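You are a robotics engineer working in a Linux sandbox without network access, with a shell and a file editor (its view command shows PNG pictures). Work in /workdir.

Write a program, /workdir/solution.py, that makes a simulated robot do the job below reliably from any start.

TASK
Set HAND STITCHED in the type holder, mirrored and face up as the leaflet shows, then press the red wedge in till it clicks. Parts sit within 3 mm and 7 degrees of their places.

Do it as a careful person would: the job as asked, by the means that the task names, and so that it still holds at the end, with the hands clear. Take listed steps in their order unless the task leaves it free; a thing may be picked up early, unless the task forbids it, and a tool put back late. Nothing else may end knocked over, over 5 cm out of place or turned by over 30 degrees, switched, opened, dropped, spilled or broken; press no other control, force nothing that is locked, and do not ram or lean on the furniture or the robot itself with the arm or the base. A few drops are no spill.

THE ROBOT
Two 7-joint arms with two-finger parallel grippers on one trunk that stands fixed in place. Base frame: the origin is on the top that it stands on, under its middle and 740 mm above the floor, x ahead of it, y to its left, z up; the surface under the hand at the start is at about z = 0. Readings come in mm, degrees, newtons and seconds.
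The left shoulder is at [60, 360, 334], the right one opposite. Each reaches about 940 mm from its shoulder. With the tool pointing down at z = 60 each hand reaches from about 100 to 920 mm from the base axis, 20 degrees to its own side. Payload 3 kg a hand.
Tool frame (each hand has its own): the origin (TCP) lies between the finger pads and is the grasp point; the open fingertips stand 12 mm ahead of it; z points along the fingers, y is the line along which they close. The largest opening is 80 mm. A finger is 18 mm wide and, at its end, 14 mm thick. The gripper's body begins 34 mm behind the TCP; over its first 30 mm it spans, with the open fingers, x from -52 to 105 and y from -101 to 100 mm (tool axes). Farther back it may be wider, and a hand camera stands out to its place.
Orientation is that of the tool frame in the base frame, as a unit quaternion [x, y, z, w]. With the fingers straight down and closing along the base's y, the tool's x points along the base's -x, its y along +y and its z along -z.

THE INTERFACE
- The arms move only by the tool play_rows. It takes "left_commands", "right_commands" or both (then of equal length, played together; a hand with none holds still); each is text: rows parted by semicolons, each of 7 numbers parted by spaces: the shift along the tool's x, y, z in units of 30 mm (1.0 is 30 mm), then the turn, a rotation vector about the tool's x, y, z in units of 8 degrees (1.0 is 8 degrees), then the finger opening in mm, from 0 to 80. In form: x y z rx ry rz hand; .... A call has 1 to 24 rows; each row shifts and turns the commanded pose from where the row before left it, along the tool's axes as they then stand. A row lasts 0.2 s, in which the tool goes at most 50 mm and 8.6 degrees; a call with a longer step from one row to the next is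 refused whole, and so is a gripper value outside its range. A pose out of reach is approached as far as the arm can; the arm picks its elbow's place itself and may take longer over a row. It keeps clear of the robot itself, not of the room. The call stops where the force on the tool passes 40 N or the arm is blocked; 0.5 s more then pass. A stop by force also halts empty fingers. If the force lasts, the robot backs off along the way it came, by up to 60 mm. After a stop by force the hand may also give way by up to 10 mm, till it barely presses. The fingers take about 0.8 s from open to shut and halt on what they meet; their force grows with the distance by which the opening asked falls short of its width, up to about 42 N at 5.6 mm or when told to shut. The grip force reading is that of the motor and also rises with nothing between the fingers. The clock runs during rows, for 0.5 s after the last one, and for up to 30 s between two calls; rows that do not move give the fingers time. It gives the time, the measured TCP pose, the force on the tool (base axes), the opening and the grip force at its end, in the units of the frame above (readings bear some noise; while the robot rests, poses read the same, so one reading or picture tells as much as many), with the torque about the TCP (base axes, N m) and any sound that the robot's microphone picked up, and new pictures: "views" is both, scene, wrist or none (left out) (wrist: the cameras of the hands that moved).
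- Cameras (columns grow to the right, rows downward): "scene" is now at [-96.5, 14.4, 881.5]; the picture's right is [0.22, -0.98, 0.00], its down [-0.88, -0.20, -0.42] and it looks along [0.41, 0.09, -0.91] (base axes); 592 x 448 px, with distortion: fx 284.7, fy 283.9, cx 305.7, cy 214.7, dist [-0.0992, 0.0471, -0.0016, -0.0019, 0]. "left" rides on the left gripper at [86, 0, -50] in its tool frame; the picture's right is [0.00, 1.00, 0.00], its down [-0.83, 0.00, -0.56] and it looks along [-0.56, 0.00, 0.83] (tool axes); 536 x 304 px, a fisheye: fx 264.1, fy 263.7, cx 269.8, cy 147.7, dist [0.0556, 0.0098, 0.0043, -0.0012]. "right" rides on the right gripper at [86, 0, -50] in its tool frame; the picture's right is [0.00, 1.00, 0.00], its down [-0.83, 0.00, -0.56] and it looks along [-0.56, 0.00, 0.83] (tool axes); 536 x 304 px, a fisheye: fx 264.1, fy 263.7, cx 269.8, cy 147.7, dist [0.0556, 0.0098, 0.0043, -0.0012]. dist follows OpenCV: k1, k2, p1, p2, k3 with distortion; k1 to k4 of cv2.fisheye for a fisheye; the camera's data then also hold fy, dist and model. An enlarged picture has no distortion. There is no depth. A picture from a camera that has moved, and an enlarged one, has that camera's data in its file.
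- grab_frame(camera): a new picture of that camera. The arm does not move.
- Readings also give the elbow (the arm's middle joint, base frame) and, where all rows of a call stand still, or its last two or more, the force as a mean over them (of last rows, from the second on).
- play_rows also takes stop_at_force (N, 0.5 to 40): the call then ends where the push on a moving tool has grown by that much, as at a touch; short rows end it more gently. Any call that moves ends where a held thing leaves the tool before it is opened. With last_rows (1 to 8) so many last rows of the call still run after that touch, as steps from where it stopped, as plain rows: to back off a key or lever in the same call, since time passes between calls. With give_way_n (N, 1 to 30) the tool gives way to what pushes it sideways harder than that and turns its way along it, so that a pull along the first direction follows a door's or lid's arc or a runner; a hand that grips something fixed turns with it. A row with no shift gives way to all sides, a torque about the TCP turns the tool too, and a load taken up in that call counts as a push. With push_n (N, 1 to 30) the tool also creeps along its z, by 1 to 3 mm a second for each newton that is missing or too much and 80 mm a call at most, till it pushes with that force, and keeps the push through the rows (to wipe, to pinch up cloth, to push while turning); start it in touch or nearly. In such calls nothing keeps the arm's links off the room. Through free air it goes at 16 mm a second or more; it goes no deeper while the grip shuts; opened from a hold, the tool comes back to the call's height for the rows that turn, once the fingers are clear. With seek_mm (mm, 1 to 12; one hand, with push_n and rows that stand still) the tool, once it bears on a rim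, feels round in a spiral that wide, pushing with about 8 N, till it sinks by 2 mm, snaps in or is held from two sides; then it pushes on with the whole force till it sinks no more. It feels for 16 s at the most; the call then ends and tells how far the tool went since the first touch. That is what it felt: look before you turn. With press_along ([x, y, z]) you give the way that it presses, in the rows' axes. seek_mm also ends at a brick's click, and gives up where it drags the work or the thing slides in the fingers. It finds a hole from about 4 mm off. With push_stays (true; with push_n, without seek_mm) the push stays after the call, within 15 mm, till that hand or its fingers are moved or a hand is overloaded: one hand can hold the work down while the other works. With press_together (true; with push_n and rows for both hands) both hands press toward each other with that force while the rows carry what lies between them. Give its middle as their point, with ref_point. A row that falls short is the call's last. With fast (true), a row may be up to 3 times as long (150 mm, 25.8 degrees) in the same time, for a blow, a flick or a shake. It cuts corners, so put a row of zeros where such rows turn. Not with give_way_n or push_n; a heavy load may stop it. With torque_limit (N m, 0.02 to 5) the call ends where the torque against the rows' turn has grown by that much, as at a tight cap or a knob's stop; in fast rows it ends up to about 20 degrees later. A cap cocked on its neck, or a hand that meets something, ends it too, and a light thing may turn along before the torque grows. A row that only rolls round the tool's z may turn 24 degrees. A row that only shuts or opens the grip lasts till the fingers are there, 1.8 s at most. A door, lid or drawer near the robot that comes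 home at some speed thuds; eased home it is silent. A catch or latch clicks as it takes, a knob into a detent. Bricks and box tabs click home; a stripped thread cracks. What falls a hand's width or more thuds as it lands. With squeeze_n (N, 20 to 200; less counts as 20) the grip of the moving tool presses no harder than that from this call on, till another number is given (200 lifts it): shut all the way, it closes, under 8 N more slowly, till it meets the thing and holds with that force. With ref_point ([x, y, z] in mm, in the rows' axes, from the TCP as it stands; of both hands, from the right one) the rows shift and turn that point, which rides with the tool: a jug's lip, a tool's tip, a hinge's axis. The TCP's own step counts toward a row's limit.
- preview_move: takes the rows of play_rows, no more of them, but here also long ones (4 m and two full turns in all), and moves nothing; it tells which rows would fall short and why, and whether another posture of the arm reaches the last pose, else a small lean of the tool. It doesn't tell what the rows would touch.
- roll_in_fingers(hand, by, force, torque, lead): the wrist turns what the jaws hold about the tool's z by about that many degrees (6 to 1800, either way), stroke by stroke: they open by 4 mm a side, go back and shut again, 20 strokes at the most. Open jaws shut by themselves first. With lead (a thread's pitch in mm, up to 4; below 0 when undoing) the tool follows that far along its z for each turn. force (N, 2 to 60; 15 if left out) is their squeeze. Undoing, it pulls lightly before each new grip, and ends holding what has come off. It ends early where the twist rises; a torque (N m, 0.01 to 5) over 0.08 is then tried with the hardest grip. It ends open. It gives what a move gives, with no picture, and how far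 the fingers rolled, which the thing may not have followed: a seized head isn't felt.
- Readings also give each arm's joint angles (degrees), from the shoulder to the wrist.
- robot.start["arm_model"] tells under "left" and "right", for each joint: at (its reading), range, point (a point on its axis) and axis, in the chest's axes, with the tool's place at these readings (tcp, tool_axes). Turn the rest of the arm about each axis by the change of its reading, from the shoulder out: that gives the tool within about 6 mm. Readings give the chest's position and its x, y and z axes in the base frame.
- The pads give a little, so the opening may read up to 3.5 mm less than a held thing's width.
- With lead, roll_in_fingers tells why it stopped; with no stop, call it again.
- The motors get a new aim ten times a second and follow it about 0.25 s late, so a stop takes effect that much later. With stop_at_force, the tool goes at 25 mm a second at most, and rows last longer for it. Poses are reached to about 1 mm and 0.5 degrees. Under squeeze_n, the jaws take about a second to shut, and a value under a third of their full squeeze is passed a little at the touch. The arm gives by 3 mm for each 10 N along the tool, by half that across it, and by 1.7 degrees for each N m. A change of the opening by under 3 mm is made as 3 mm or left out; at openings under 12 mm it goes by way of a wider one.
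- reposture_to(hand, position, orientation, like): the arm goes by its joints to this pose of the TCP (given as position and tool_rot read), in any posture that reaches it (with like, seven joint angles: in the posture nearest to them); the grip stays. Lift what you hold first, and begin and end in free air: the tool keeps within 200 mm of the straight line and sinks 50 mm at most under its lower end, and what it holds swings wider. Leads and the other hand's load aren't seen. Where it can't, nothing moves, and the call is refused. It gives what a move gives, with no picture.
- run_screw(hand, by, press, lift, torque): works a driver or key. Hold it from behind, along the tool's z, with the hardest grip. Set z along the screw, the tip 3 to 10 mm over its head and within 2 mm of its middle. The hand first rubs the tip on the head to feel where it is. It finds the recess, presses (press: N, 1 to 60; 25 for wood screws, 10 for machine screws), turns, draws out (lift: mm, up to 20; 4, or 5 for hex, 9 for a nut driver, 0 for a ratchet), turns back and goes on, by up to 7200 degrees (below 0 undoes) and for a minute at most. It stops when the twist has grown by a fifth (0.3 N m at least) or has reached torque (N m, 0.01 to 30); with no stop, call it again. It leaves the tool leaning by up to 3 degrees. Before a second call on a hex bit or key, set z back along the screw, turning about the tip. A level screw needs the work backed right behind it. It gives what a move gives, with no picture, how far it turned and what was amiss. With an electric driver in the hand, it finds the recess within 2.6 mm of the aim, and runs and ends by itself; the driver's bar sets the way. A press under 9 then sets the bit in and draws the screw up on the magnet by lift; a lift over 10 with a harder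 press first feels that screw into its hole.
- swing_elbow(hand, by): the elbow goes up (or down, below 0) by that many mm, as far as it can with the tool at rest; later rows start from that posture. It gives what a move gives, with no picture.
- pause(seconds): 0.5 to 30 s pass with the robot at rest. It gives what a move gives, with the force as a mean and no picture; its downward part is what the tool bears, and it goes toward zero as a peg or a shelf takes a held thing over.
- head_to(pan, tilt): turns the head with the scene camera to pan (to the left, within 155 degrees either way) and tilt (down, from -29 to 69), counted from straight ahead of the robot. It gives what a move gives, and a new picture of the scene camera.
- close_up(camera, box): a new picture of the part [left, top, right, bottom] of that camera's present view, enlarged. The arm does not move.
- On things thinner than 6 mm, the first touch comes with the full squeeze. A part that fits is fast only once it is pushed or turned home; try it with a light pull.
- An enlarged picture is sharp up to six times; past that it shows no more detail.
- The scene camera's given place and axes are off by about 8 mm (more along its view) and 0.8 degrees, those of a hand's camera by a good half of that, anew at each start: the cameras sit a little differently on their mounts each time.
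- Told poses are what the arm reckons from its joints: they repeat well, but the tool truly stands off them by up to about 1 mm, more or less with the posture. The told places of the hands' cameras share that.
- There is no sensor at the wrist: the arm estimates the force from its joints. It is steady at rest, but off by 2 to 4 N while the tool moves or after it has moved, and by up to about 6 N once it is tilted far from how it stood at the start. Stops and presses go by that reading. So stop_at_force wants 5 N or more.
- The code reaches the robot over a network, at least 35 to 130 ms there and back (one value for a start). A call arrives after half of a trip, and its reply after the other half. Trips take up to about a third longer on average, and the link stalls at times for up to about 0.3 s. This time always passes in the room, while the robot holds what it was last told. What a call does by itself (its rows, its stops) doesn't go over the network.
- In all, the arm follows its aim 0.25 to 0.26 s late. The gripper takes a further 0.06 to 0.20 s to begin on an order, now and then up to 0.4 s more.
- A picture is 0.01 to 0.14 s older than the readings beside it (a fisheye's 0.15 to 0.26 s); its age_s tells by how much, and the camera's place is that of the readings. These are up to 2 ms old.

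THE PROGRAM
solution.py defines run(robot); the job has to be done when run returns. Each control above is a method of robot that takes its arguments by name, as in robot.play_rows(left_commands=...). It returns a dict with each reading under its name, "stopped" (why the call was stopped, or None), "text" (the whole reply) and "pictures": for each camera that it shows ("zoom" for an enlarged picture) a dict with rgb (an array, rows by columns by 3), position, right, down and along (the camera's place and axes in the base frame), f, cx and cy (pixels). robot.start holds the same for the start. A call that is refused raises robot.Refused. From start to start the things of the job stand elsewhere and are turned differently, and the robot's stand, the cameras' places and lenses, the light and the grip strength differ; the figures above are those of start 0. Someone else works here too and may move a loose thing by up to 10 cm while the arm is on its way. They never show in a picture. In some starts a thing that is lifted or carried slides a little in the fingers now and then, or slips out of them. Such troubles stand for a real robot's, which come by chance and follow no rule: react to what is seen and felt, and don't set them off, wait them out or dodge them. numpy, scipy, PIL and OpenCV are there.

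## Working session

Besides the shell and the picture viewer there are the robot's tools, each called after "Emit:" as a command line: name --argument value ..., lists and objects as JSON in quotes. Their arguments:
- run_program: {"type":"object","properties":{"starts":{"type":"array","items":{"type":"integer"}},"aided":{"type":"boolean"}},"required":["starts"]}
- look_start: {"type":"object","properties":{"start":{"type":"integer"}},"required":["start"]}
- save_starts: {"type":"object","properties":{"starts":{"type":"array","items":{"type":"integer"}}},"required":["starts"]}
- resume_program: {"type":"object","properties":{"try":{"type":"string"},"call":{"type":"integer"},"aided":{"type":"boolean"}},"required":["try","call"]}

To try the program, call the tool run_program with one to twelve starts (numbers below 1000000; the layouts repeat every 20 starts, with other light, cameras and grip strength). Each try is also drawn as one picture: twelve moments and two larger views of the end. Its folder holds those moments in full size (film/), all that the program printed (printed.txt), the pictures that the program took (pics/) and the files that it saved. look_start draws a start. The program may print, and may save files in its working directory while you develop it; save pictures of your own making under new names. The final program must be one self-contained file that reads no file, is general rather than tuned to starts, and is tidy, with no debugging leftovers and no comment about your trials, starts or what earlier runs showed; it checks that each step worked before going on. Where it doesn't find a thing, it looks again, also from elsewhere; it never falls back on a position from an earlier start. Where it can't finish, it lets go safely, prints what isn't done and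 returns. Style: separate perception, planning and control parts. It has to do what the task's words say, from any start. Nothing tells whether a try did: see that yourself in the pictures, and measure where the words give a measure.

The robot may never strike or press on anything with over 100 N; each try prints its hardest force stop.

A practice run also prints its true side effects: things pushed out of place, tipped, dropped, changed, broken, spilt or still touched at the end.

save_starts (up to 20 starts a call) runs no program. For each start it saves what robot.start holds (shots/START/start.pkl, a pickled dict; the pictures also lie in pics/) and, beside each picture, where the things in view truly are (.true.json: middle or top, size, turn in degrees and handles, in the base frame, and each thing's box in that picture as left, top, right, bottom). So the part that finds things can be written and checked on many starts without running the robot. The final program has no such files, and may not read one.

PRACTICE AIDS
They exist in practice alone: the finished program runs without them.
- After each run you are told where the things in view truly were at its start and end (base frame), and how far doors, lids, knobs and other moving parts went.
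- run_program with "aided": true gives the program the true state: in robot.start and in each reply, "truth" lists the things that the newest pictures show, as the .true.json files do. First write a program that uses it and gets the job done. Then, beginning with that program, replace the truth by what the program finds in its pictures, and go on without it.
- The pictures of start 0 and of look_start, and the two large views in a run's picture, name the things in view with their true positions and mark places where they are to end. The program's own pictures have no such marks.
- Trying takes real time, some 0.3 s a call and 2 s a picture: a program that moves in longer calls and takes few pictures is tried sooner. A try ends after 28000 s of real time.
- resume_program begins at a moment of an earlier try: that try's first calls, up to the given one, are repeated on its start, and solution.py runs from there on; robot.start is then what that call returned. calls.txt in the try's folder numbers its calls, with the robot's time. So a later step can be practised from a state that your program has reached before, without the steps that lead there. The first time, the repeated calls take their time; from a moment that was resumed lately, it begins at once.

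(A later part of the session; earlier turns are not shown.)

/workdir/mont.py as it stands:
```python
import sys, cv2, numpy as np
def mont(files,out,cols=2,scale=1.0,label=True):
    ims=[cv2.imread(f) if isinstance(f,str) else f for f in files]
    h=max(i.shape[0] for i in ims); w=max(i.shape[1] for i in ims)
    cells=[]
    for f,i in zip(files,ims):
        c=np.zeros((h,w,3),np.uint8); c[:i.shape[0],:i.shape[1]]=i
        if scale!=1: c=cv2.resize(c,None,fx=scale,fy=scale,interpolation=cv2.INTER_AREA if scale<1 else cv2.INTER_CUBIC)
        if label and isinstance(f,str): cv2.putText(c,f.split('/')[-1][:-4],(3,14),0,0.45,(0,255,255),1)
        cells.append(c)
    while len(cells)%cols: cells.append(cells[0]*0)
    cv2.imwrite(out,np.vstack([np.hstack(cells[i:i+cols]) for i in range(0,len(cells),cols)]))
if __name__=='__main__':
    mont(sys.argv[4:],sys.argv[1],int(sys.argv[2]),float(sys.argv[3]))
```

```bash
cd /workdir && cat src/20_edges.py src/22_fingers.py src/24_holder.py
```

```text
# ======================================================================================
# Perception: fitting the edges of a model to a picture
# ======================================================================================


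def hidden(eye, points, boxes):
    """Which points lie behind one of the boxes, each given as (pose, low corner, high corner)."""
    result = np.zeros(np.shape(points)[:-1], bool)
    for frame, low, high in boxes:
        into = inverse(frame)
        origin = apply(into, eye)
        rays = apply(into, points) - origin + 1e-9
        near, far = (np.asarray(low) - origin) / rays, (np.asarray(high) - origin) / rays
        enter, leave = np.minimum(near, far).max(-1), np.maximum(near, far).min(-1)
        result |= (enter < leave) & (enter < 0.995) & (leave > 0)
    return result


def finger_boxes(tool, opening, margin=0.0):
    """The two fingers, each as its pad's end and its wider root."""
    boxes, inner = [], opening / 2
    for side in (tool, tool @ turn(z=180)):
        boxes.append((side, (-9 - margin, inner - margin, -9 - margin), (9 + margin, inner + 14 + margin, 12 + margin)))
        boxes.append((side, (-11 - margin, inner + 5, -20), (11 + margin, inner + 23 + margin, -7)))
        boxes.append((side, (-11 - margin, inner + 5, -40), (11 + margin, inner + 28 + margin, -20)))
    return boxes


def in_sight(view, points, boxes=()):
    own = [*finger_boxes(view.tool, view.opening, 0.8), (view.tool, (-40, -110, -100), (24, 110, -30))]
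    return view.shows(points) & ~hidden(view.camera[:3, 3], points, [*own, *boxes])


def sample(image, pixels):
    flat = np.asarray(pixels, np.float32).reshape(len(pixels), -1, 2)
    values = cv2.remap(image, flat[..., 0], flat[..., 1], cv2.INTER_LINEAR, borderMode=cv2.BORDER_REPLICATE)
    return values.reshape(*np.shape(pixels)[:-1], *image.shape[2:])


def edge_support(view, points, directions, offsets, blur):
    """How much picture edge lies under the model's edges, for each offset of the whole model."""
    tangents = unit(view.project(points + 0.1 * directions) - view.project(points))
    doubled = np.stack([tangents[:, 0] ** 2 - tangents[:, 1] ** 2, 2 * tangents[:, 0] * tangents[:, 1]], 1)
    grain = cv2.GaussianBlur(view.grain, (0, 0), blur * view.scale(points.mean(0)))
    return (sample(grain, view.project(points + offsets[:, None])) * doubled).sum((1, 2))


def nearest_edges(view, points, directions, reach):
    """Searches across each projected model edge, within reach (mm), for an edge in the picture.

    Returns the places found, the normals, the pixels per mm, and weights from 0 (no edge) to 1.
    """
    pixels = view.project(points)
    tangents = unit(view.project(points + 0.1 * directions) - pixels)
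    normals = tangents[:, ::-1] * [1, -1]
    scale = view.scale(points)
    span = max(2.5, reach * np.median(scale))
    steps = np.arange(-np.ceil(span) - 2, np.ceil(span) + 2.1, 0.5)
    grid = (pixels[:, None, None] + steps[:, None, None] * normals[:, None, None]
            + np.linspace(-2.5, 2.5, 5)[:, None] * tangents[:, None, None])
    profiles = sample(view.tones, grid).mean(2)
    slopes = np.linalg.norm(ndimage.gaussian_filter1d(profiles, 1.6, axis=1, order=1, mode="nearest"), axis=2) * 2
    is_peak = (slopes >= np.roll(slopes, 1, 1)) & (slopes > np.roll(slopes, -1, 1)) & (np.abs(steps) <= span)
    merit = is_peak * np.sqrt(slopes) * np.exp(-(steps / span) ** 2)
    best, index = np.clip(merit.argmax(1), 1, len(steps) - 2), np.arange(len(points))
    before, peak, after = (slopes[index, best + offset] for offset in (-1, 0, 1))
    offsets = steps[best] + 0.25 * (before - after) / np.minimum(before - 2 * peak + after, -1e-9)
    weights = (merit.max(1) > 0) * np.clip(peak / 0.012 - 0.4, 0, 1)
    return pixels + np.where(weights > 0, offsets, 0)[:, None] * normals, normals, scale, weights


def fit_edges(sightings, arrange, spread, reaches):
    """Finds the numbers that bring model edges onto picture edges.

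    sightings: (view, model points, model directions) each. arrange(numbers) gives the model's pose
    and the camera's pose for each. spread: how far each number is expected to lie from zero.
    Returns the numbers and, for each sighting, how well each of its points is matched (0 to 1).
    """
    numbers = np.zeros(len(spread))
    for reach in reaches:
        found = []
        for (view, points, directions), (model, camera) in zip(sightings, arrange(numbers)):
            seen = view.camera @ inverse(camera) @ model
            found.append(nearest_edges(view, apply(seen, points), directions @ seen[:3, :3].T, reach))

        def misses(values):
            return [((view.project(apply(model, points), camera) - pixels) * normals).sum(1)
                    for (view, points, _), (model, camera), (pixels, normals, _, _)
                    in zip(sightings, arrange(values), found)]

        scale, weights = (np.concatenate([part[item] for part in found]) for item in (2, 3))
        tolerance = np.maximum(0.6, 0.3 * reach * scale)
        for _ in range(3):
            miss = np.concatenate(misses(numbers))
            slope = np.array([(np.concatenate(misses(numbers + step)) - miss) / 1e-3
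                              for step in 1e-3 * np.eye(len(numbers))]).T
            trust = weights / (tolerance**2 + miss**2)
            normal = slope.T @ (slope * trust[:, None]) + np.diag(1.0 / np.square(spread))
            numbers = numbers - np.linalg.solve(normal, slope.T @ (trust * miss) + numbers / np.square(spread))
    return numbers, [weights * np.exp(-(miss / np.maximum(1.2, 0.3 * scale)) ** 2)
                     for miss, (_, _, scale, weights) in zip(misses(numbers), found)]


# Edges of a finger in the tool's frame, with y counted from the pad's face.
FINGER_EDGES = np.array([
    [[7.44, 9.45, 9.60], [7.63, 9.33, -4.83]], [[8.15, 8.81, -4.60], [8.00, -0.54, -4.42]],
    [[8.87, 7.96, -4.66], [-8.80, 7.98, -4.64]], [[7.02, 12.02, 11.53], [5.73, 1.05, 12.31]],
    [[7.38, 14.33, 9.10], [7.51, 14.33, -4.85]], [[7.60, 15.70, -4.70], [8.42, 19.85, -12.20]],
    [[-10.46, 8.20, -4.90], [-10.76, 10.38, -8.71]], [[-9.05, -0.56, -4.57], [-9.28, 5.99, -4.63]],
])
FINGER_BOXES = ([85, 184, 205, 304], [335, 184, 455, 304])


def fit_mount(views):
    """Where the camera truly sits on the hand, from a close-up of each open finger, or None."""
    outward = FINGER_EDGES + [0.0, 40.0, 0.0]
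    models = [along_segments(outward * [1, side, 1], 1.2, 0.8) for side in (-1, 1)]
    offsets = grid(np.arange(-13.5, 14, 1.5), np.arange(-13.5, 14, 1.5), np.arange(-28, 29, 2.0)).reshape(-1, 3)
    offsets = offsets @ CAMERA_AXES.T
    views = [view.placed(np.eye(4), NOMINAL_MOUNT) for view in views]
    support = sum(edge_support(view, *model, -offsets, 0.6) for view, model in zip(views, models))
    rough = shift(*offsets[support.argmax()]) @ NOMINAL_MOUNT
    sightings = []
    for view, (points, directions) in zip(views, models):
        view = view.placed(np.eye(4), rough)
        shown = view.shows(points)
        sightings.append((view, points[shown], directions[shown]))
    step, matches = fit_edges(sightings, lambda step: [(np.eye(4), nudged(rough, step))] * 2,
                              (5, 5, 5, 0.4, 0.4, 0.4), (1.5, 1.0, 0.5, 0.4))
    return nudged(rough, step) if min(match.sum() for match in matches) > 25 else None


# ======================================================================================
# Perception: the table, the trays and the holder
# ======================================================================================

CELL = 3.0
TABLE = grid(np.arange(90.0, 661.0, CELL), np.arange(-560.0, 701.0, CELL), [0.0])[:, :, 0]


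def table_hues(views, level):
    """The hues over the table in each view, counted from the view's median; nan where hidden."""
    points, layers = TABLE + UP * level, []
    for view in views:
        hues, shown = sample(view.hues, view.project(points)), in_sight(view, points)
        layers.append(np.where(shown[..., None], hues - np.median(hues[shown], axis=0), np.nan))
    return np.array(layers)


def blend(layers, unseen):
    counts = np.isfinite(layers).sum(0)
    return np.where(counts > 0, np.nansum(layers, 0) / np.maximum(counts, 1), unseen).astype(np.float32)


def contrast(values, inside, outside):
    weights = inside / inside.sum() - outside / outside.sum()
    return cv2.filter2D(values, -1, weights.astype(np.float32), borderType=cv2.BORDER_REPLICATE)


def turned_cells(yaw):
    steps = np.arange(-52, 53) * CELL
    return np.moveaxis(apply(turn(z=-yaw), grid(steps, steps, [0.0])[:, :, 0]), -1, 0)[:2]


def spot_trays(views):
    """The poses of up to two trays: squares that are paler than the wood on all four sides."""
    hues = table_hues(views, TRAY_RIM)
    pale = blend(np.clip(0.3 * hues[..., 2] - hues[..., 0], -0.2, 0.3), 0.0)
    yaws, scores = np.arange(0, 90, 2.5), []
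    for yaw in yaws:
        x, y = turned_cells(yaw)
        sides = []
        for out, along in ((x, y), (-x, y), (y, x), (-y, x)):
            band = (np.abs(along) < TRAY_HALF - 5) & (np.abs(out - TRAY_HALF) < 14)
            sides.append(contrast(pale, band & (out < TRAY_HALF), band & (out > TRAY_HALF)))
        scores.append(0.7 * np.min(sides, 0) + 0.3 * np.mean(sides, 0))
    scores, trays = np.array(scores), []
    while len(trays) < 2 and scores.max() > 0.05:
        yaw, *cell = np.unravel_index(scores.argmax(), scores.shape)
        trays.append(shift(*TABLE[tuple(cell)]) @ turn(z=yaws[yaw]))
        if DEBUG: print('tray',round(float(scores.max()),3),end=' ')
        scores[:, np.linalg.norm(TABLE - trays[-1][:3, 3], axis=2) < 1.9 * TRAY_HALF] = 0
    if DEBUG: print('next',round(float(scores.max()),3),end=' ')
    return trays


def spot_holder(views):
    """The rough pose of the holder: a blue-grey bar with wood on all sides and a red mark, or None."""
    hues = table_hues(views, PLATE[2])
    blue = blend(np.clip((hues[..., 1] - hues[..., 0]) / 0.5 - 0.4, 0, 1), 0.3)
    best, holder = 0.35, None
    for yaw in range(0, 180, 3):
        x, y = np.abs(turned_cells(yaw))
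        plate = (x < PLATE[0]) & (y < PLATE[1])
        score = contrast(blue, plate & ((y > 12) | (x > 110)), (x < PLATE[0] + 24) & (y < PLATE[1] + 24) & ~plate)
        if score.max() > best:
            best, holder = score.max(), shift(*TABLE.reshape(-1, 3)[score.argmax()]) @ turn(z=yaw)
    if holder is None:
        return None
    redness = mark_redness(views, holder)
    return None if abs(redness) < 0.15 else holder @ turn(z=180 * (redness < 0))


def within(frame, points, half_x, half_y):
    local = np.abs(apply(inverse(frame), points))
    return (local[..., 0] < half_x) & (local[..., 1] < half_y)


def clutter_heights(views, holder, trays):
    """A guess at the height of whatever else covers the table, cell by cell.

    What stands beyond the work is the leaflet, which leans back. What is yellow is limp and low.
    """
    hues = table_hues(views, 0.0)
    work = within(holder, TABLE, PLATE[0] + 12, PLATE[1] + 12)
    for tray in trays:
        work |= within(tray, TABLE, TRAY_HALF + 6, TRAY_HALF + 6)

    def in_all_views(test):
        mask = (test | np.isnan(hues[..., 0])).all(0) & np.isfinite(hues[..., 0]).any(0) & ~work
        mask = cv2.morphologyEx(mask.astype(np.uint8), cv2.MORPH_CLOSE, np.ones((3, 3)))
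        return cv2.morphologyEx(mask, cv2.MORPH_OPEN, np.ones((9, 9))) > 0

    heights = 50.0 * in_all_views(hues[..., 1] < -0.35)
    labels, count = ndimage.label(in_all_views(hues[..., 1] - hues[..., 0] > 0.25))
    for label in range(1, count + 1):
        patch = labels == label
        if np.median(TABLE[patch][:, 0]) > 500.0:
            behind = CELL * np.cumsum(np.maximum.accumulate(patch, axis=0), axis=0)
            heights = np.maximum(heights, np.minimum(1.6 * behind, 280.0))
        else:
            inward = CELL * ndimage.distance_transform_edt(patch)
            heights = np.maximum(heights, patch * np.clip(55.0 + inward, 72.0, 105.0))
    return heights.astype(np.float32)


def holder_edges(eye):
    """Points and directions on the holder's edges that show from the eye, in the holder's frame."""
    plate, outside, inside = (rectangle(*size) for size in (PLATE, RIM_OUTSIDE, RIM_INSIDE))
    segments = [*loop(plate), *loop(outside), *loop(inside), *loop(apply(MARK, rectangle(8.0, 5.0, 16.4)))]
    segments += [*loop(plate * [1, 1, 0])]
    parts = [along_segments([ends], 4.0 if np.ptp(np.array(ends)[:, 0]) > 30 else 1.5, 1.0) for ends in segments]
    points, directions = (np.vstack(part) for part in zip(*parts))
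    solids = [(np.eye(4), (-x + 0.1, -y + 0.1, 0.1), (x - 0.1, y - 0.1, z - 0.1)) for x, y, z in (PLATE, RIM_OUTSIDE)]
    shown = ~hidden(eye, points, solids)
    return points[shown], directions[shown]


def fit_holder(views, guess, search, boxes=()):
    """The holder's pose near a guess, from its edges, and the share of them that was found."""
    models = []
    for view in views:
        points, directions = holder_edges(apply(inverse(guess), view.camera[:3, 3]))
        shown = in_sight(view, apply(guess, points), boxes)
        if shown.sum() > 20:
            models.append((view, points[shown], directions[shown]))
    if not models:
        return guess, 0.0
    middle = shift(np.vstack([points for _, points, _ in models])[:, 0].mean())
    steps = np.arange(-search, search + 0.1, 1.0)
    offsets = grid(steps, steps, [0.0]).reshape(-1, 3) @ guess[:3, :3].T
    best = (-np.inf, guess)
    for yaw in np.arange(-0.4 * search, 0.41 * search, 0.6):
        frame = guess @ middle @ turn(z=yaw) @ inverse(middle)
        support = sum(edge_support(view, apply(frame, points), directions @ frame[:3, :3].T, offsets, 0.5)
                      for view, points, directions in models)
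        best = max(best, (support.max(), shift(*offsets[support.argmax()]) @ frame), key=lambda pair: pair[0])

    def moved(step):
        return best[1] @ shift(step[0], step[1]) @ turn(z=step[2])

    step, matches = fit_edges(models, lambda step: [(moved(step), view.camera) for view, _, _ in models],
                              (3.0, 3.0, 1.0), (1.5, 1.0, 0.8))
    return moved(step), float(np.concatenate(matches).mean())


def mark_redness(views, holder):
    """How much redder the mark's place is than the like place at the other end."""
    patch = apply(MARK, grid(np.arange(-6, 7, 2), np.arange(-4, 2, 1.5), [16.4]).reshape(-1, 3))
    ends = np.array([apply(holder, patch), apply(holder @ turn(z=180), patch)])
    red = []
    for view in views:
        red.append(np.where(in_sight(view, ends), sample(view.hues, view.project(ends))[..., 0], np.nan))
    red = np.moveaxis(red, 1, 0).reshape(2, -1)
    levels = [np.nanpercentile(end, 75) if np.isfinite(end).any() else 0.2 for end in red]
    return levels[0] - levels[1]
```

```bash
cd /workdir && cat src/28_pieces.py src/40_arm.py src/60_control.py
```

```text
# ======================================================================================
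# Perception: the pieces
# ======================================================================================

PIXEL = 0.5  # mm per pixel of a piece's close map
GLYPH_YAWS = np.arange(0.0, 360.0, 7.5)
LYING = (turn(y=90), turn(y=90) @ turn(z=90))
FACE_DOWN = turn(x=180)


def square_map(reach, pixel):
    steps = np.arange(-reach, reach + pixel / 2, pixel)
    return grid(steps, steps, [0.0])[:, :, 0]


def metal_maps(view, points):
    """How much each point looks like brass, steel and red paint; nan where it is hidden."""
    hues = sample(view.hues, view.project(points))
    shown = in_sight(view, points)
    red, blue = hues[..., 0], hues[..., 1]
    wooden = shown & (red - blue > 0.2)
    ground_red, ground_blue = np.median(hues[wooden], axis=0)[:2] if wooden.sum() > 50 else (0.25, -0.3)
    warmth = (red - blue) / (ground_red - ground_blue)
    maps = {
        "brass": np.clip((ground_blue - blue - 0.12) / 0.15, 0, 1) * (red < 0.75),
        "steel": np.clip((0.72 - warmth) / 0.3, 0, 1),
        "red": np.clip((red + blue - 0.25) / 0.3, 0, 1) * (red > 0.45),
    }
    return {metal: np.where(shown, values, np.nan).astype(np.float32) for metal, values in maps.items()}


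@lru_cache(maxsize=None)
def glyph_bank():
    """Each mirrored letter at each yaw, as a zero-mean unit pattern, and the mask of its type's face."""
    patterns, masks = [], []
    for letter, strokes in STROKES.items():
        canvas = np.zeros((241, 241), np.float32)
        cv2.polylines(canvas, [np.int32(np.multiply(line, [-10, 10]) + 120) for line in strokes], False, 1.0, 23)
        canvas[:60] = canvas[181:] = 0
        canvas = cv2.GaussianBlur(canvas, (0, 0), 5)
        for yaw in GLYPH_YAWS:
            local = apply(turn(z=-yaw), square_map(10.0, PIXEL))[..., :2]
            mask = (np.abs(local) < SHAPES[letter].half[:2] - 0.4).all(-1).ravel()
            values = sample(canvas, local * 10 + 120).ravel()
            patterns.append(unit(mask * (values - values[mask].mean())))
            masks.append(mask)
    return np.float32(patterns), np.float32(masks)


def read_face(view, face, reach):
    """The letter that shows best in a plane near its origin: (correlation, letter, its frame)."""
    patterns, masks = glyph_bank()
    points = apply(face, square_map(10.0 + reach, PIXEL))
    shades = cv2.GaussianBlur(sample(view.tones, view.project(points))[..., 1], (0, 0), 0.6)
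    windows = np.lib.stride_tricks.sliding_window_view(shades - shades.mean(), (41, 41)).reshape(-1, 41 * 41)
    spread = windows**2 @ masks.T - (windows @ masks.T) ** 2 / masks.sum(1)
    scores = windows @ patterns.T / np.sqrt(spread + 0.2)
    spot, pattern = np.unravel_index(scores.argmax(), scores.shape)
    letter, yaw = divmod(pattern, len(GLYPH_YAWS))
    frame = face @ shift(*square_map(reach, PIXEL).reshape(-1, 3)[spot]) @ turn(z=GLYPH_YAWS[yaw])
    return float(scores.max()), list(STROKES)[letter], frame


def silhouette(piece, eye, middle, reach, pixel):
    """The part of a level map that the piece's own colour covers; steel sides only mirror the ground."""
    parts = [apply(piece.pose, part) for part in piece.shape.parts]
    if piece.shape.metal == "steel":
        parts = [parts[0][parts[0][:, 2] > parts[0][:, 2].max() - 1.7]]
    mask = np.zeros((round(2 * reach / pixel) + 1,) * 2, np.uint8)
    for part in parts:
        flat = eye + (part - eye) * (middle[2] - eye[2]) / (part[:, 2:] - eye[2])
        corners = np.int32(((flat - middle)[:, 1::-1] + reach) / pixel * 16)
        cv2.fillConvexPoly(mask, cv2.convexHull(corners), 1, shift=4)
    return mask.astype(np.float32)


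def by_outline(view, metal, middle, level):
    """For each way in which a piece of that metal can rest, the pose whose outline suits best."""
    kinds = {"brass": (UNREAD, "I"), "steel": (SPACER,), "red": (WEDGE,)}[metal]
    colour = metal_maps(view, middle + square_map(38.0, PIXEL))[metal]
    if metal == "brass":
        colour = np.maximum(colour, ndimage.grey_closing(np.nan_to_num(colour), size=(9, 9)))
    colour = np.nan_to_num(colour - 0.5)
    found = []
    for kind in kinds:
        for rest in (np.eye(4), *LYING[:1 if kind == WEDGE else 2], FACE_DOWN):
            options = []
            for yaw in range(0, 360 if kind == WEDGE and rest is LYING[0] else 180, 10):
                piece = Piece(kind, shift(*middle) @ turn(z=yaw) @ rest).resting(level)
                mask = silhouette(piece, view.camera[:3, 3], middle, 28.0, PIXEL)
                gain = cv2.matchTemplate(colour, mask, cv2.TM_CCORR)
                step = square_map(10.0, PIXEL).reshape(-1, 3)[gain.argmax()]
                step *= (view.camera[2, 3] - piece.place[2]) / (view.camera[2, 3] - middle[2])
                options.append((gain.max() * PIXEL**2, Piece(kind, shift(*step) @ piece.pose, gain.max() / mask.sum())))
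            found.append(max(options, key=lambda option: option[0]))
    return found


def shown_edges(view, piece, boxes):
    points, directions, normals = piece.shape.edges
    toward = unit(apply(inverse(piece.pose), view.camera[:3, 3]) - points)
    shown = ((normals * toward[:, None]).sum(2) > 0.05).any(1) & in_sight(view, apply(piece.pose, points), boxes)
    height, radius = piece.shape.knob
    if height:
        knob = (piece.pose @ shift(z=piece.shape.half[2]), (-radius, -radius, 0), (radius, radius, height))
        shown &= ~hidden(view.camera[:3, 3], apply(piece.pose, points), [knob])
    return points[shown], directions[shown]


def fit_resting(view, piece, boxes=()):
    """The piece, moved on its level to where its edges are seen, with the share of them found."""
    points, directions = shown_edges(view, piece, boxes)
    if len(points) < 25:
        return Piece(piece.kind, piece.pose, 0.0)

    def moved(step):
        return shift(*piece.place + [step[0], step[1], 0]) @ turn(z=step[2]) @ shift(*-piece.place) @ piece.pose

    step, (matches,) = fit_edges([(view, points, directions)], lambda step: [(moved(step), view.camera)],
                                 (1.5, 1.5, 6.0), (1.6, 1.0, 0.6))
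    return Piece(piece.kind, moved(step), float(matches.mean()))


def identify(view, metal, middle, level, boxes):
    """The piece that a patch of that metal's colour belongs to, or None."""
    eye = view.camera[:3, 3]
    outlines = by_outline(view, metal, middle, level)
    top = max(gain for gain, _ in outlines)
    if top < 35.0:
        return None
    if metal == "brass":
        stand = max((option for option in outlines if option[1].upright), key=lambda option: option[0])[1]
        rise = stand.shape.half[2] + RELIEF
        score, letter, face = read_face(view, shift(*stand.place + UP * rise), 6.0)
        if DEBUG: print('   glyph',letter,round(score,2))
        if score > 0.66:
            return fit_resting(view, Piece(letter, face @ shift(z=-rise)), boxes)
    fits = []
    for gain, piece in outlines:
        if gain > 0.75 * top and piece.match > 0.25 and not (metal == "brass" and piece.upright):
            for end in (0, 180) if abs(piece.pose[2, 2]) < 0.5 and metal != "red" else (0,):
                turned = shift(*piece.place) @ turn(z=end) @ shift(*-piece.place) @ piece.pose
                fit = fit_resting(view, Piece(piece.kind, turned), boxes)
                fits.append((fit.match + 1.5 * gain / top + 0.04 * fit.upright, fit))
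                if DEBUG: print('   ',fit.kind,fit.pose[2,:3],round(gain),round(piece.match,2),round(fit.match,2))
    best = max(fits, key=lambda option: option[0])[1] if fits else None
    return best if best and best.match > 0.3 else None


def find_pieces(view, around, reach, level_at):
    """The pieces that a view shows within reach of a point; level_at is None where none can be."""
    middle = np.array([*around[:2], 14.0])
    points = middle + square_map(reach + 30.0, 1.0)
    pieces, covered = [], np.zeros(points.shape[:2], np.float32)
    for metal, colour in sorted(metal_maps(view, points).items()):
        colour = np.nan_to_num(colour)
        labels, _ = ndimage.label(ndimage.binary_opening(colour > 0.5, iterations=2))
        colour[ndimage.binary_dilation((np.bincount(labels.ravel()) > 2600)[labels] & (labels > 0), iterations=6)] = 0
        tried = np.zeros(colour.shape, bool)
        for _ in range(40):
            strength = cv2.GaussianBlur(colour * (1 - covered), (0, 0), 4.0) * ~tried
            strength[np.linalg.norm(points - middle, axis=2) > reach * 1.42] = 0
            if strength.max() < 0.3:
                break
            spot = points.reshape(-1, 3)[strength.argmax()]
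            tried |= np.linalg.norm(points - spot, axis=2) < 10.0
            level = level_at(spot)
            if DEBUG: print(metal,spot,round(float(strength.max()),2))
            piece = None if level is None else identify(view, metal, spot, level, [other.box for other in pieces])
            if piece and all(np.linalg.norm(piece.place - other.place) > 8.0 for other in pieces):
                pieces.append(piece)
                mask = silhouette(piece, view.camera[:3, 3], middle, reach + 30.0, 1.0)
                covered = np.maximum(covered, cv2.dilate(mask, np.ones((5, 5))))
    return pieces


class ArmModel:
    """Forward and inverse kinematics of one arm, for many poses at a time."""

    REST = np.array([0.0, 15.0, 0.0, 110.0, 0.0, 60.0, -45.0])
    STIFFNESS = np.array([0.1, 0.3, 1.5, 0.3, 0.6, 0.3, 0.1]) / 90.0**2
    SEEDS = ((0, 20, 0, 120, 0), (-50, -20, 70, 160, 50), (50, -20, -70, 160, -50))

    def __init__(self, start, hand):
        model = start["arm_model"][hand]
        chest = pose(start["chest position"], np.array(start["chest axes"]).T)
        self.at = np.array(model["at"])
        self.limits = np.array(model["range"])
        self.points = apply(chest, model["point"])
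        self.axes = unit(np.array(model["axis"]) @ chest[:3, :3].T)
        tool_axes = Rotation.from_matrix(np.array(model["tool_axes"]).T).as_matrix()
        self.tool = chest @ pose(model["tcp"], tool_axes)
        self.shoulder = self.points[0]
        self.sense = np.sign(self.axes[0, 2])

    def forward(self, joints):
        """The tool poses, and each joint's point and axis."""
        frames = np.tile(np.eye(4), (len(joints), 1, 1))
        points, axes = [], []
        for point, axis, angles in zip(self.points, self.axes, (joints - self.at).T):
            points.append(frames[:, :3, :3] @ point + frames[:, :3, 3])
            axes.append(frames[:, :3, :3] @ axis)
            link = np.tile(np.eye(4), (len(joints), 1, 1))
            link[:, :3, :3] = Rotation.from_rotvec(np.outer(angles, axis), degrees=True).as_matrix()
            link[:, :3, 3] = point - link[:, :3, :3] @ point
            frames = frames @ link
        return frames @ self.tool, np.stack(points, 1), np.stack(axes, 1)

    def strain(self, joints):
        """How awkward each posture is, and the gradient of that."""
        low = 6.0 * np.exp((self.limits[:, 0] - joints) / 7.0)
        high = 6.0 * np.exp((joints - self.limits[:, 1]) / 7.0)
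        stretch = np.zeros_like(joints)
        stretch[:, 3] = np.exp((42.0 - joints[:, 3]) / 7.0)
        bend = joints - self.REST
        value = (low + high + stretch + self.STIFFNESS * bend**2).sum(1)
        return value, (high - low - stretch) / 7.0 + 2.0 * self.STIFFNESS * bend

    def refine(self, joints, targets, rounds=45):
        for index in range(rounds):
            tools, points, axes = self.forward(joints)
            spin = Rotation.from_matrix(targets[:, :3, :3] @ tools[:, :3, :3].transpose(0, 2, 1))
            error = np.hstack([(targets - tools)[:, :3, 3] / 300.0, spin.as_rotvec()])
            swing = np.cross(axes, tools[:, None, :3, 3] - points) / 300.0
            jacobian = np.concatenate([swing, axes], 2).transpose(0, 2, 1)
            gram = jacobian @ jacobian.transpose(0, 2, 1) + 1e-3 * np.eye(6)
            ease = -np.clip(2.5 * self.strain(joints)[1], -0.1, 0.1) * (index < rounds - 10)
            rest = error - (jacobian @ ease[..., None])[..., 0]
            step = ease + (jacobian.transpose(0, 2, 1) @ np.linalg.solve(gram, rest[..., None]))[..., 0]
            step /= np.maximum(1.0, np.abs(step).max(1, keepdims=True) / 0.3)
            joints = np.clip(joints + np.degrees(step), *self.limits.T)
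        return joints, np.linalg.norm(error, axis=1) < 0.004

    def solve(self, targets):
        """The easiest posture for each pose and its strain, which is infinite out of reach."""
        targets = np.array(targets)
        away = targets[:, :2, 3] - self.shoulder[:2]
        bearing = np.degrees(np.arctan2(away[:, 1], away[:, 0]))
        yaws = np.array([heading(target) for target in targets])
        roll = wrap(self.sense * (bearing - yaws), self.limits[6].mean())
        seeds = []
        for seed in self.SEEDS:
            joints = np.tile([*seed, 40.0, 0.0], (len(targets), 1))
            joints[:, 0] += self.sense * bearing
            joints[:, 6] = roll
            seeds.append(joints)
        joints, reached = self.refine(np.vstack(seeds), np.tile(targets, (len(seeds), 1, 1)))
        strain = np.where(reached, self.strain(joints)[0], np.inf).reshape(len(seeds), -1)
        best, index = strain.argmin(0), np.arange(len(targets))
        return joints.reshape(len(seeds), -1, 7)[best, index], strain[best, index]


# ======================================================================================
# Control
# ======================================================================================


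class Unreachable(Exception):
    """The arm cannot follow a path."""


class Slipped(Exception):
    """The piece has left the fingers."""


class Hand:
    """One arm with its gripper and camera."""

    def __init__(self, robot, name):
        self.robot, self.name = robot, name
        self.model = ArmModel(robot.start, name)
        self.mount = NOMINAL_MOUNT
        self.read(robot.start)
        self.aim, self.opening = self.tool, 80.0
        self.lens = View(robot.start["pictures"][name], self.tool, self.opening)

    def read(self, reply):
        axes = Rotation.from_quat(reply[f"{self.name}_tool_rot"]).as_matrix()
        self.tool = pose(reply[f"{self.name}_position"], axes)
        self.joints = np.array(reply[f"{self.name}_joint angles"])
        self.gap = reply[f"{self.name}_finger_gap"]
        self.force = np.array(reply[f"{self.name}_contact_force"])
        return reply

    def rows(self, path, step):
        """Rows that lead from the present aim straight through each pose of the path."""
        rows, here, roll = [], self.aim, self.joints[6]
        for goal in path:
            bearings = [np.arctan2(*(end[:2, 3] - self.model.shoulder[:2])[::-1]) for end in (here, goal)]
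            swept = np.degrees(bearings[1] - bearings[0])
            yaw = wrap(heading(goal) - heading(here))
            if abs(yaw) > 20.0:
                yaw = wrap(yaw, swept - self.model.sense * (self.model.limits[6].mean() - roll))
            roll += self.model.sense * (swept - yaw)
            tilt = difference(turn(z=yaw) @ here, goal)[3:]
            travel = goal[:3, 3] - here[:3, 3]
            count = int(np.ceil(max(np.linalg.norm(travel) / step, np.hypot(yaw, np.linalg.norm(tilt)) / 8.0, 1.0)))
            start = here
            for part in np.arange(1, count + 1) / count:
                axes = (turn(z=yaw * part) @ start @ turn(*tilt * part))[:3, :3]
                there = pose(start[:3, 3] + travel * part, axes)
                rows.append((difference(here, there) / [30, 30, 30, 8, 8, 8], there))
                here = there
        return rows

    def commands(self, rows):
        text = ";".join(" ".join(f"{number:.5f}" for number in (*row, self.opening)) for row, _ in rows)
        return {f"{self.name}_commands": text}

    def move(self, *path, step=45.0, settle=1, **guards):
        """Follows the path; returns why it was stopped, or None."""
        rows = self.rows(path, step)
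        rows += [(np.zeros(6), rows[-1][1] if rows else self.aim)] * settle
        for first in range(0, len(rows), 24):
            part = rows[first:first + 24]
            reply = self.read(self.robot.play_rows(**self.commands(part), **guards))
            self.aim = part[-1][1]
            if reply["stopped"]:
                self.aim = self.tool
                return reply["stopped"]
        if not guards:
            self.aim = nudged(self.aim, 0.3 * difference(self.aim, self.tool))
        return None

    def look(self, box=None):
        if box is None:
            picture = self.robot.grab_frame(camera=self.name)["pictures"][self.name]
        else:
            picture = self.robot.close_up(camera=self.name, box=[int(edge) for edge in box])["pictures"]["zoom"]
        axes = np.array([picture["right"], picture["down"], picture["along"]]).T @ CAMERA_AXES.T
        tool = pose(self.tool[:3, 3], Rotation.from_matrix(axes).as_matrix())
        return View(picture, tool, self.gap, self.mount)

    def look_at(self, view_point, width):
        """A close-up of about that width round a point."""
        middle = self.lens.placed(self.tool, self.mount)
        side = min(width * middle.focal[0] / np.linalg.norm(view_point - middle.camera[:3, 3]), middle.size[1])
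        centre = np.clip(middle.project(view_point), side / 2, middle.size - side / 2)
        return self.look([*(centre - side / 2), *(centre + side / 2)])
```

```bash
cd /workdir && cat dev/ld.py dev/util.py dev/t_tab.py dev/e9.py; cat dev/t_pc.py
```

```text
import glob,pickle,sys,time
for f in sorted(glob.glob('/workdir/src/*.py')):
    exec(compile(open(f).read(),f,'exec'))
sys.path.insert(0,'/workdir')
from mont import mont
np.set_printoptions(precision=2,suppress=True,linewidth=200)
def mkview(d):
    v=View.__new__(View); v.__dict__.update(d); return v
def load(path):
    log,T=pickle.load(open(path,'rb'))
    return [(t,h,mkview(d)) for t,h,d in log],T
def bgr(v): return np.ascontiguousarray(v.rgb[...,::-1])
def survey(s): return load(glob.glob(f'/workdir/runs/01[12]_start{s}/log.pkl')[0])
def ortho(v,x0,x1,y0,y1,z,res):
    X,Y=np.meshgrid(np.arange(x1,x0,-res),np.arange(y1,y0,-res),indexing='ij')
    px=v.project(np.stack([X,Y,X*0+z],-1)).astype(np.float32)
    return cv2.remap(bgr(v),px[...,0],px[...,1],cv2.INTER_CUBIC)
def calibrated(s):
    import os
    f=f'/tmp/cal{s}.pkl'; L,T=survey(s)
    if not os.path.exists(f): pickle.dump({hh:fit_mount([v for tg,h,v in L if tg=='f80' and h==hh]) for hh in HANDS},open(f,'wb'))
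    M=pickle.load(open(f,'rb'))
    for tg,h,v in L: v.mount=M[h]
    return L,T
DEBUG=False
def draw(v,pieces,img=None):
    i=bgr(v).copy() if img is None else img
    for p in pieces:
        pts,_=shown_edges(v,p,())
        for x,y in v.project(apply(p.pose,pts)): cv2.circle(i,(int(x*4),int(y*4)),3,(0,255,0),-1,cv2.LINE_AA,2)
        x,y=v.project(p.place); cv2.putText(i,f"{p.kind}{'' if p.upright else ' L' if p.pose[2,2]>-.5 else ' D'} {p.match:.2f}",(int(x)+10,int(y)-25),0,.55,(255,255,0),2)
    return i
import pickle
np.set_printoptions(precision=1,suppress=True,linewidth=200)
def over(P,yaw,lean,dist):
    T=tool_pose((0,0,0),yaw,lean); return shift(*(np.array(P)-apply(T@NOMINAL_MOUNT,[0,0,dist])))@T
def cb(n,cx=270,cy=148): return [cx-n//2,cy-n//2,cx+n//2,cy+n//2]
OUT=open('out.txt','w')
def P(*a): print(*a,file=OUT,flush=True)
PARK={'left':tool_pose((400,400,520),0),'right':tool_pose((400,-330,520),0)}
exec(open('dev/ld.py').read()); DEBUG=True
ims=[];t0=time.time()
for s in range(20,40):
    L,T=calibrated(s); W=[v for tg,h,v in L if tg in('wide','mid')]
    F=spot_holder(W); trays=spot_trays(W); Hh=clutter_heights(W,F,trays); print(s)
    A=np.array([np.where(in_sight(v,TABLE)[...,None],sample(v.rgb,v.project(TABLE)),np.nan) for v in W]); i=np.ascontiguousarray(blend(A,0).astype(np.uint8)[...,::-1])
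    px=lambda P:np.int32(((P-TABLE[0,0])/CELL)[:,1::-1])
    cv2.polylines(i,[px(apply(t,rectangle(90,90,0))) for t in trays]+[px(apply(F,rectangle(*PLATE)))],True,(0,255,0))
    for lev,c in ((1,(0,0,255)),(90,(255,0,255))): cv2.drawContours(i,cv2.findContours((Hh>lev).astype(np.uint8),cv2.RETR_LIST,1)[0],-1,c)
    ims.append(i[::-1,::-1].copy())
print(time.time()-t0); mont(ims,'m0.png',4,.95)
def run(robot):
    H={h:Hand(robot,h) for h in HANDS}; log=[]
    def rec(tag,h,v):
        log.append((tag,h,{k:x for k,x in v.__dict__.items() if k not in('tones','grain','hues')}))
    for h in HANDS: H[h].move(at_height(H[h].tool,400),PARK[h])
    a,b=H['left'],H['right']
    a.mount=fit_mount([a.look(x) for x in FINGER_BOXES])
    b.opening=24
    b.move(tool_pose((380,-150,260),0)@turn(x=-25),settle=2)
    c=apply(b.tool,[20,0,-50])
    a.move(over(c,-90,-31,360),settle=2); P(difference(a.aim,a.tool)); rec('side','left',a.look_at(c,260)); T=[b.tool]
    b.move(tool_pose((380,-150,260),-90,-25),settle=2); rec('front','left',a.look_at(apply(b.tool,[0,0,-50]),300)); T.append(b.tool)
    pickle.dump((log,T),open('log.pkl','wb'))
exec(open('dev/ld.py').read())
ims=[];t0=time.time();n=0
for s in (40,48,52):
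    L,T=load(f'runs/013_start{s}/log.pkl')
    for tg,h,v in L:
        if tg not in sys.argv[1].split(','): continue
        c=v.on_level(v.size/2,14); ps=find_pieces(v,c,100 if tg=='tray' else 40,lambda p:5.0); n+=len(ps)
        ims.append(draw(v,ps)); out=''
        for p in ps:
            t=min(T,key=lambda t:np.linalg.norm(np.array(t['centre'])-p.place)); d=p.place-t['centre']
            if np.linalg.norm(d)<8: out+=f" {p.kind}/{t['name'][7]} {d[0]:.1f},{d[1]:.1f},{wrap((heading(p.pose)-t['yaw'])*SYMMETRY.get(p.kind,1))/SYMMETRY.get(p.kind,1):.0f}"
        print(s,h,out)
print(time.time()-t0,n)
mont(ims[:20],'m0.png',3 if len(ims)<10 else 5,1 if len(ims)<10 else .6)
```

```bash
cd /workdir && ls start0/pics runs/014_start0 runs/010_start0 runs/013_start40; cat start0/pics/000_scene.true.json 2>/dev/null | head -c 3000; cat mont.py; cat dev/e8.py; cat dev/e6.py
```

```text
runs/010_start0:
calls.txt
film
film.png
log.pkl
out.txt
pics
printed.txt
solution.py

runs/013_start40:
calls.txt
film
film.png
log.pkl
out.txt
pics
printed.txt
solution.py

runs/014_start0:
calls.txt
film
film.png
log.pkl
out.txt
pics
printed.txt
solution.py

start0/pics:
000_left.json
000_left.png
000_right.json
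000_right.png
000_scene.json
000_scene.png
import sys, cv2, numpy as np
def mont(files,out,cols=2,scale=1.0,label=True):
    ims=[cv2.imread(f) if isinstance(f,str) else f for f in files]
    h=max(i.shape[0] for i in ims); w=max(i.shape[1] for i in ims)
    cells=[]
    for f,i in zip(files,ims):
        c=np.zeros((h,w,3),np.uint8); c[:i.shape[0],:i.shape[1]]=i
        if scale!=1: c=cv2.resize(c,None,fx=scale,fy=scale,interpolation=cv2.INTER_AREA if scale<1 else cv2.INTER_CUBIC)
        if label and isinstance(f,str): cv2.putText(c,f.split('/')[-1][:-4],(3,14),0,0.45,(0,255,255),1)
        cells.append(c)
    while len(cells)%cols: cells.append(cells[0]*0)
    cv2.imwrite(out,np.vstack([np.hstack(cells[i:i+cols]) for i in range(0,len(cells),cols)]))
if __name__=='__main__':
    mont(sys.argv[4:],sys.argv[1],int(sys.argv[2]),float(sys.argv[3]))
def run(robot):
    H={h:Hand(robot,h) for h in HANDS}; log=[]; T={}
    def rec(tag,h,v):
        log.append((tag,h,{k:x for k,x in v.__dict__.items() if k not in('tones','grain','hues')})); return v
    for h in HANDS: H[h].move(at_height(H[h].tool,400),PARK[h])
    for h,s in (('left',1),('right',-1)):
        a=H[h]; a.move(over((300,55+s*240,0),0,28,400),settle=2)
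        a.mount=fit_mount([a.look(b) for b in FINGER_BOXES]); rec('wide',h,a.look())
        for t in robot.grab_frame(camera=h)['truth']: T[(t['name'],tuple(t['centre']))]=t
        a.move(PARK[h])
    C=np.array([t['centre'] for t in T.values() if t['name'].startswith(('letter','spacer'))],float)
    for h,s in (('left',-1),('right',1)):
        a=H[h]; c=C[(C[:,1]-55)*s>0]; c=(c.min(0)+c.max(0))/2; c[2]=25
        a.move(tool_pose((330,55,300),0)); a.move(over(c,s*40,30,260),settle=2); rec('tray',h,a.look_at(c,200))
        for dx in (-35,35):
            for dy in (-35,35): rec('top',h,a.look_at(c+[dx,dy,0],90))
        a.opening=28
        for dx,dy,yaw in ((-50,0,80),(0,-50,70),(0,0,20),(50,0,90),(-50,-50,90)):
            p=c+[dx,dy*s,0]; g=tool_pose((p[0],p[1],75),s*yaw); a.move(g,settle=2); P(h,difference(g,a.tool)); rec('hover',h,a.look_at(p,70))
        a.move(at_height(a.aim,200),tool_pose((330,55,300),0),PARK[h])
    pickle.dump((log,list(T.values())),open('log.pkl','wb'))
def run(robot):
    H={h:Hand(robot,h) for h in HANDS}; log=[]
    def rec(tag,h,box=None):
        v=H[h].look(box); log.append((tag,h,dict(v.__dict__))); return v
    for h in HANDS: H[h].move(at_height(H[h].tool,400),PARK[h])
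    a=H['left']; a.opening=28
    a.move(tool_pose((300,0,250),-88),over((245,-205,20),-88,0,130),settle=2); rec('w','left',cb(100))
    a.move(tool_pose((245,-205,70),-88),settle=2); a.move(tool_pose((245,-205,28),-88),step=15,settle=2)
    a.opening=0; a.move(settle=6); P('gap',a.gap)
    a.move(tool_pose((245,-205,80),-88),step=20); rec('w','left',[205,174,335,304])
    F=shift(320.5,-7.8,0)@turn(z=-0.77); S=lambda x,z: F@tool_pose((x,0,z),0)
    a.move(S(98.5,80),step=30); a.move(S(98.5,53),step=10,settle=2); rec('w','left',[170,104,370,304])
    for z in (49,46,44,42,41,40,39,38,37,36,35,34):
        r=robot.play_rows(**a.commands(a.rows([S(98.5,z)],2.5)+[(np.zeros(6),None)]*3)); a.read(r); a.aim=S(98.5,z)
        P(z,apply(inverse(F),a.tool[:3,3]),a.force,a.gap,r['stopped'],[l for l in r['text'].split('\n') if not l.startswith(('left','right','chest','head','t:'))])
    rec('w','left',[205,174,335,304])
    a.move(S(98.5,39)); a.opening=28; a.move(settle=4); a.move(S(98.5,80),settle=2);  rec('w','left',[170,104,370,304])
    a.opening=0; a.move(S(98.5,60),settle=4)
    for z in (57,55,53,51,49,47,46):
        r=robot.play_rows(**a.commands(a.rows([S(98.5,z)],2.5)+[(np.zeros(6),None)]*3)); a.read(r); a.aim=S(98.5,z)
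        P(z,apply(inverse(F),a.tool[:3,3]),a.force,a.gap,r['stopped'],[l for l in r['text'].split('\n') if not l.startswith(('left','right','chest','head','t:'))])
    a.move(S(98.5,90),settle=2);  rec('w','left',[170,104,370,304]); P([t for t in robot.grab_frame(camera='left')['truth'] if 'wedge' in t['name']])
    pickle.dump((log,[]),open('log.pkl','wb'))
```

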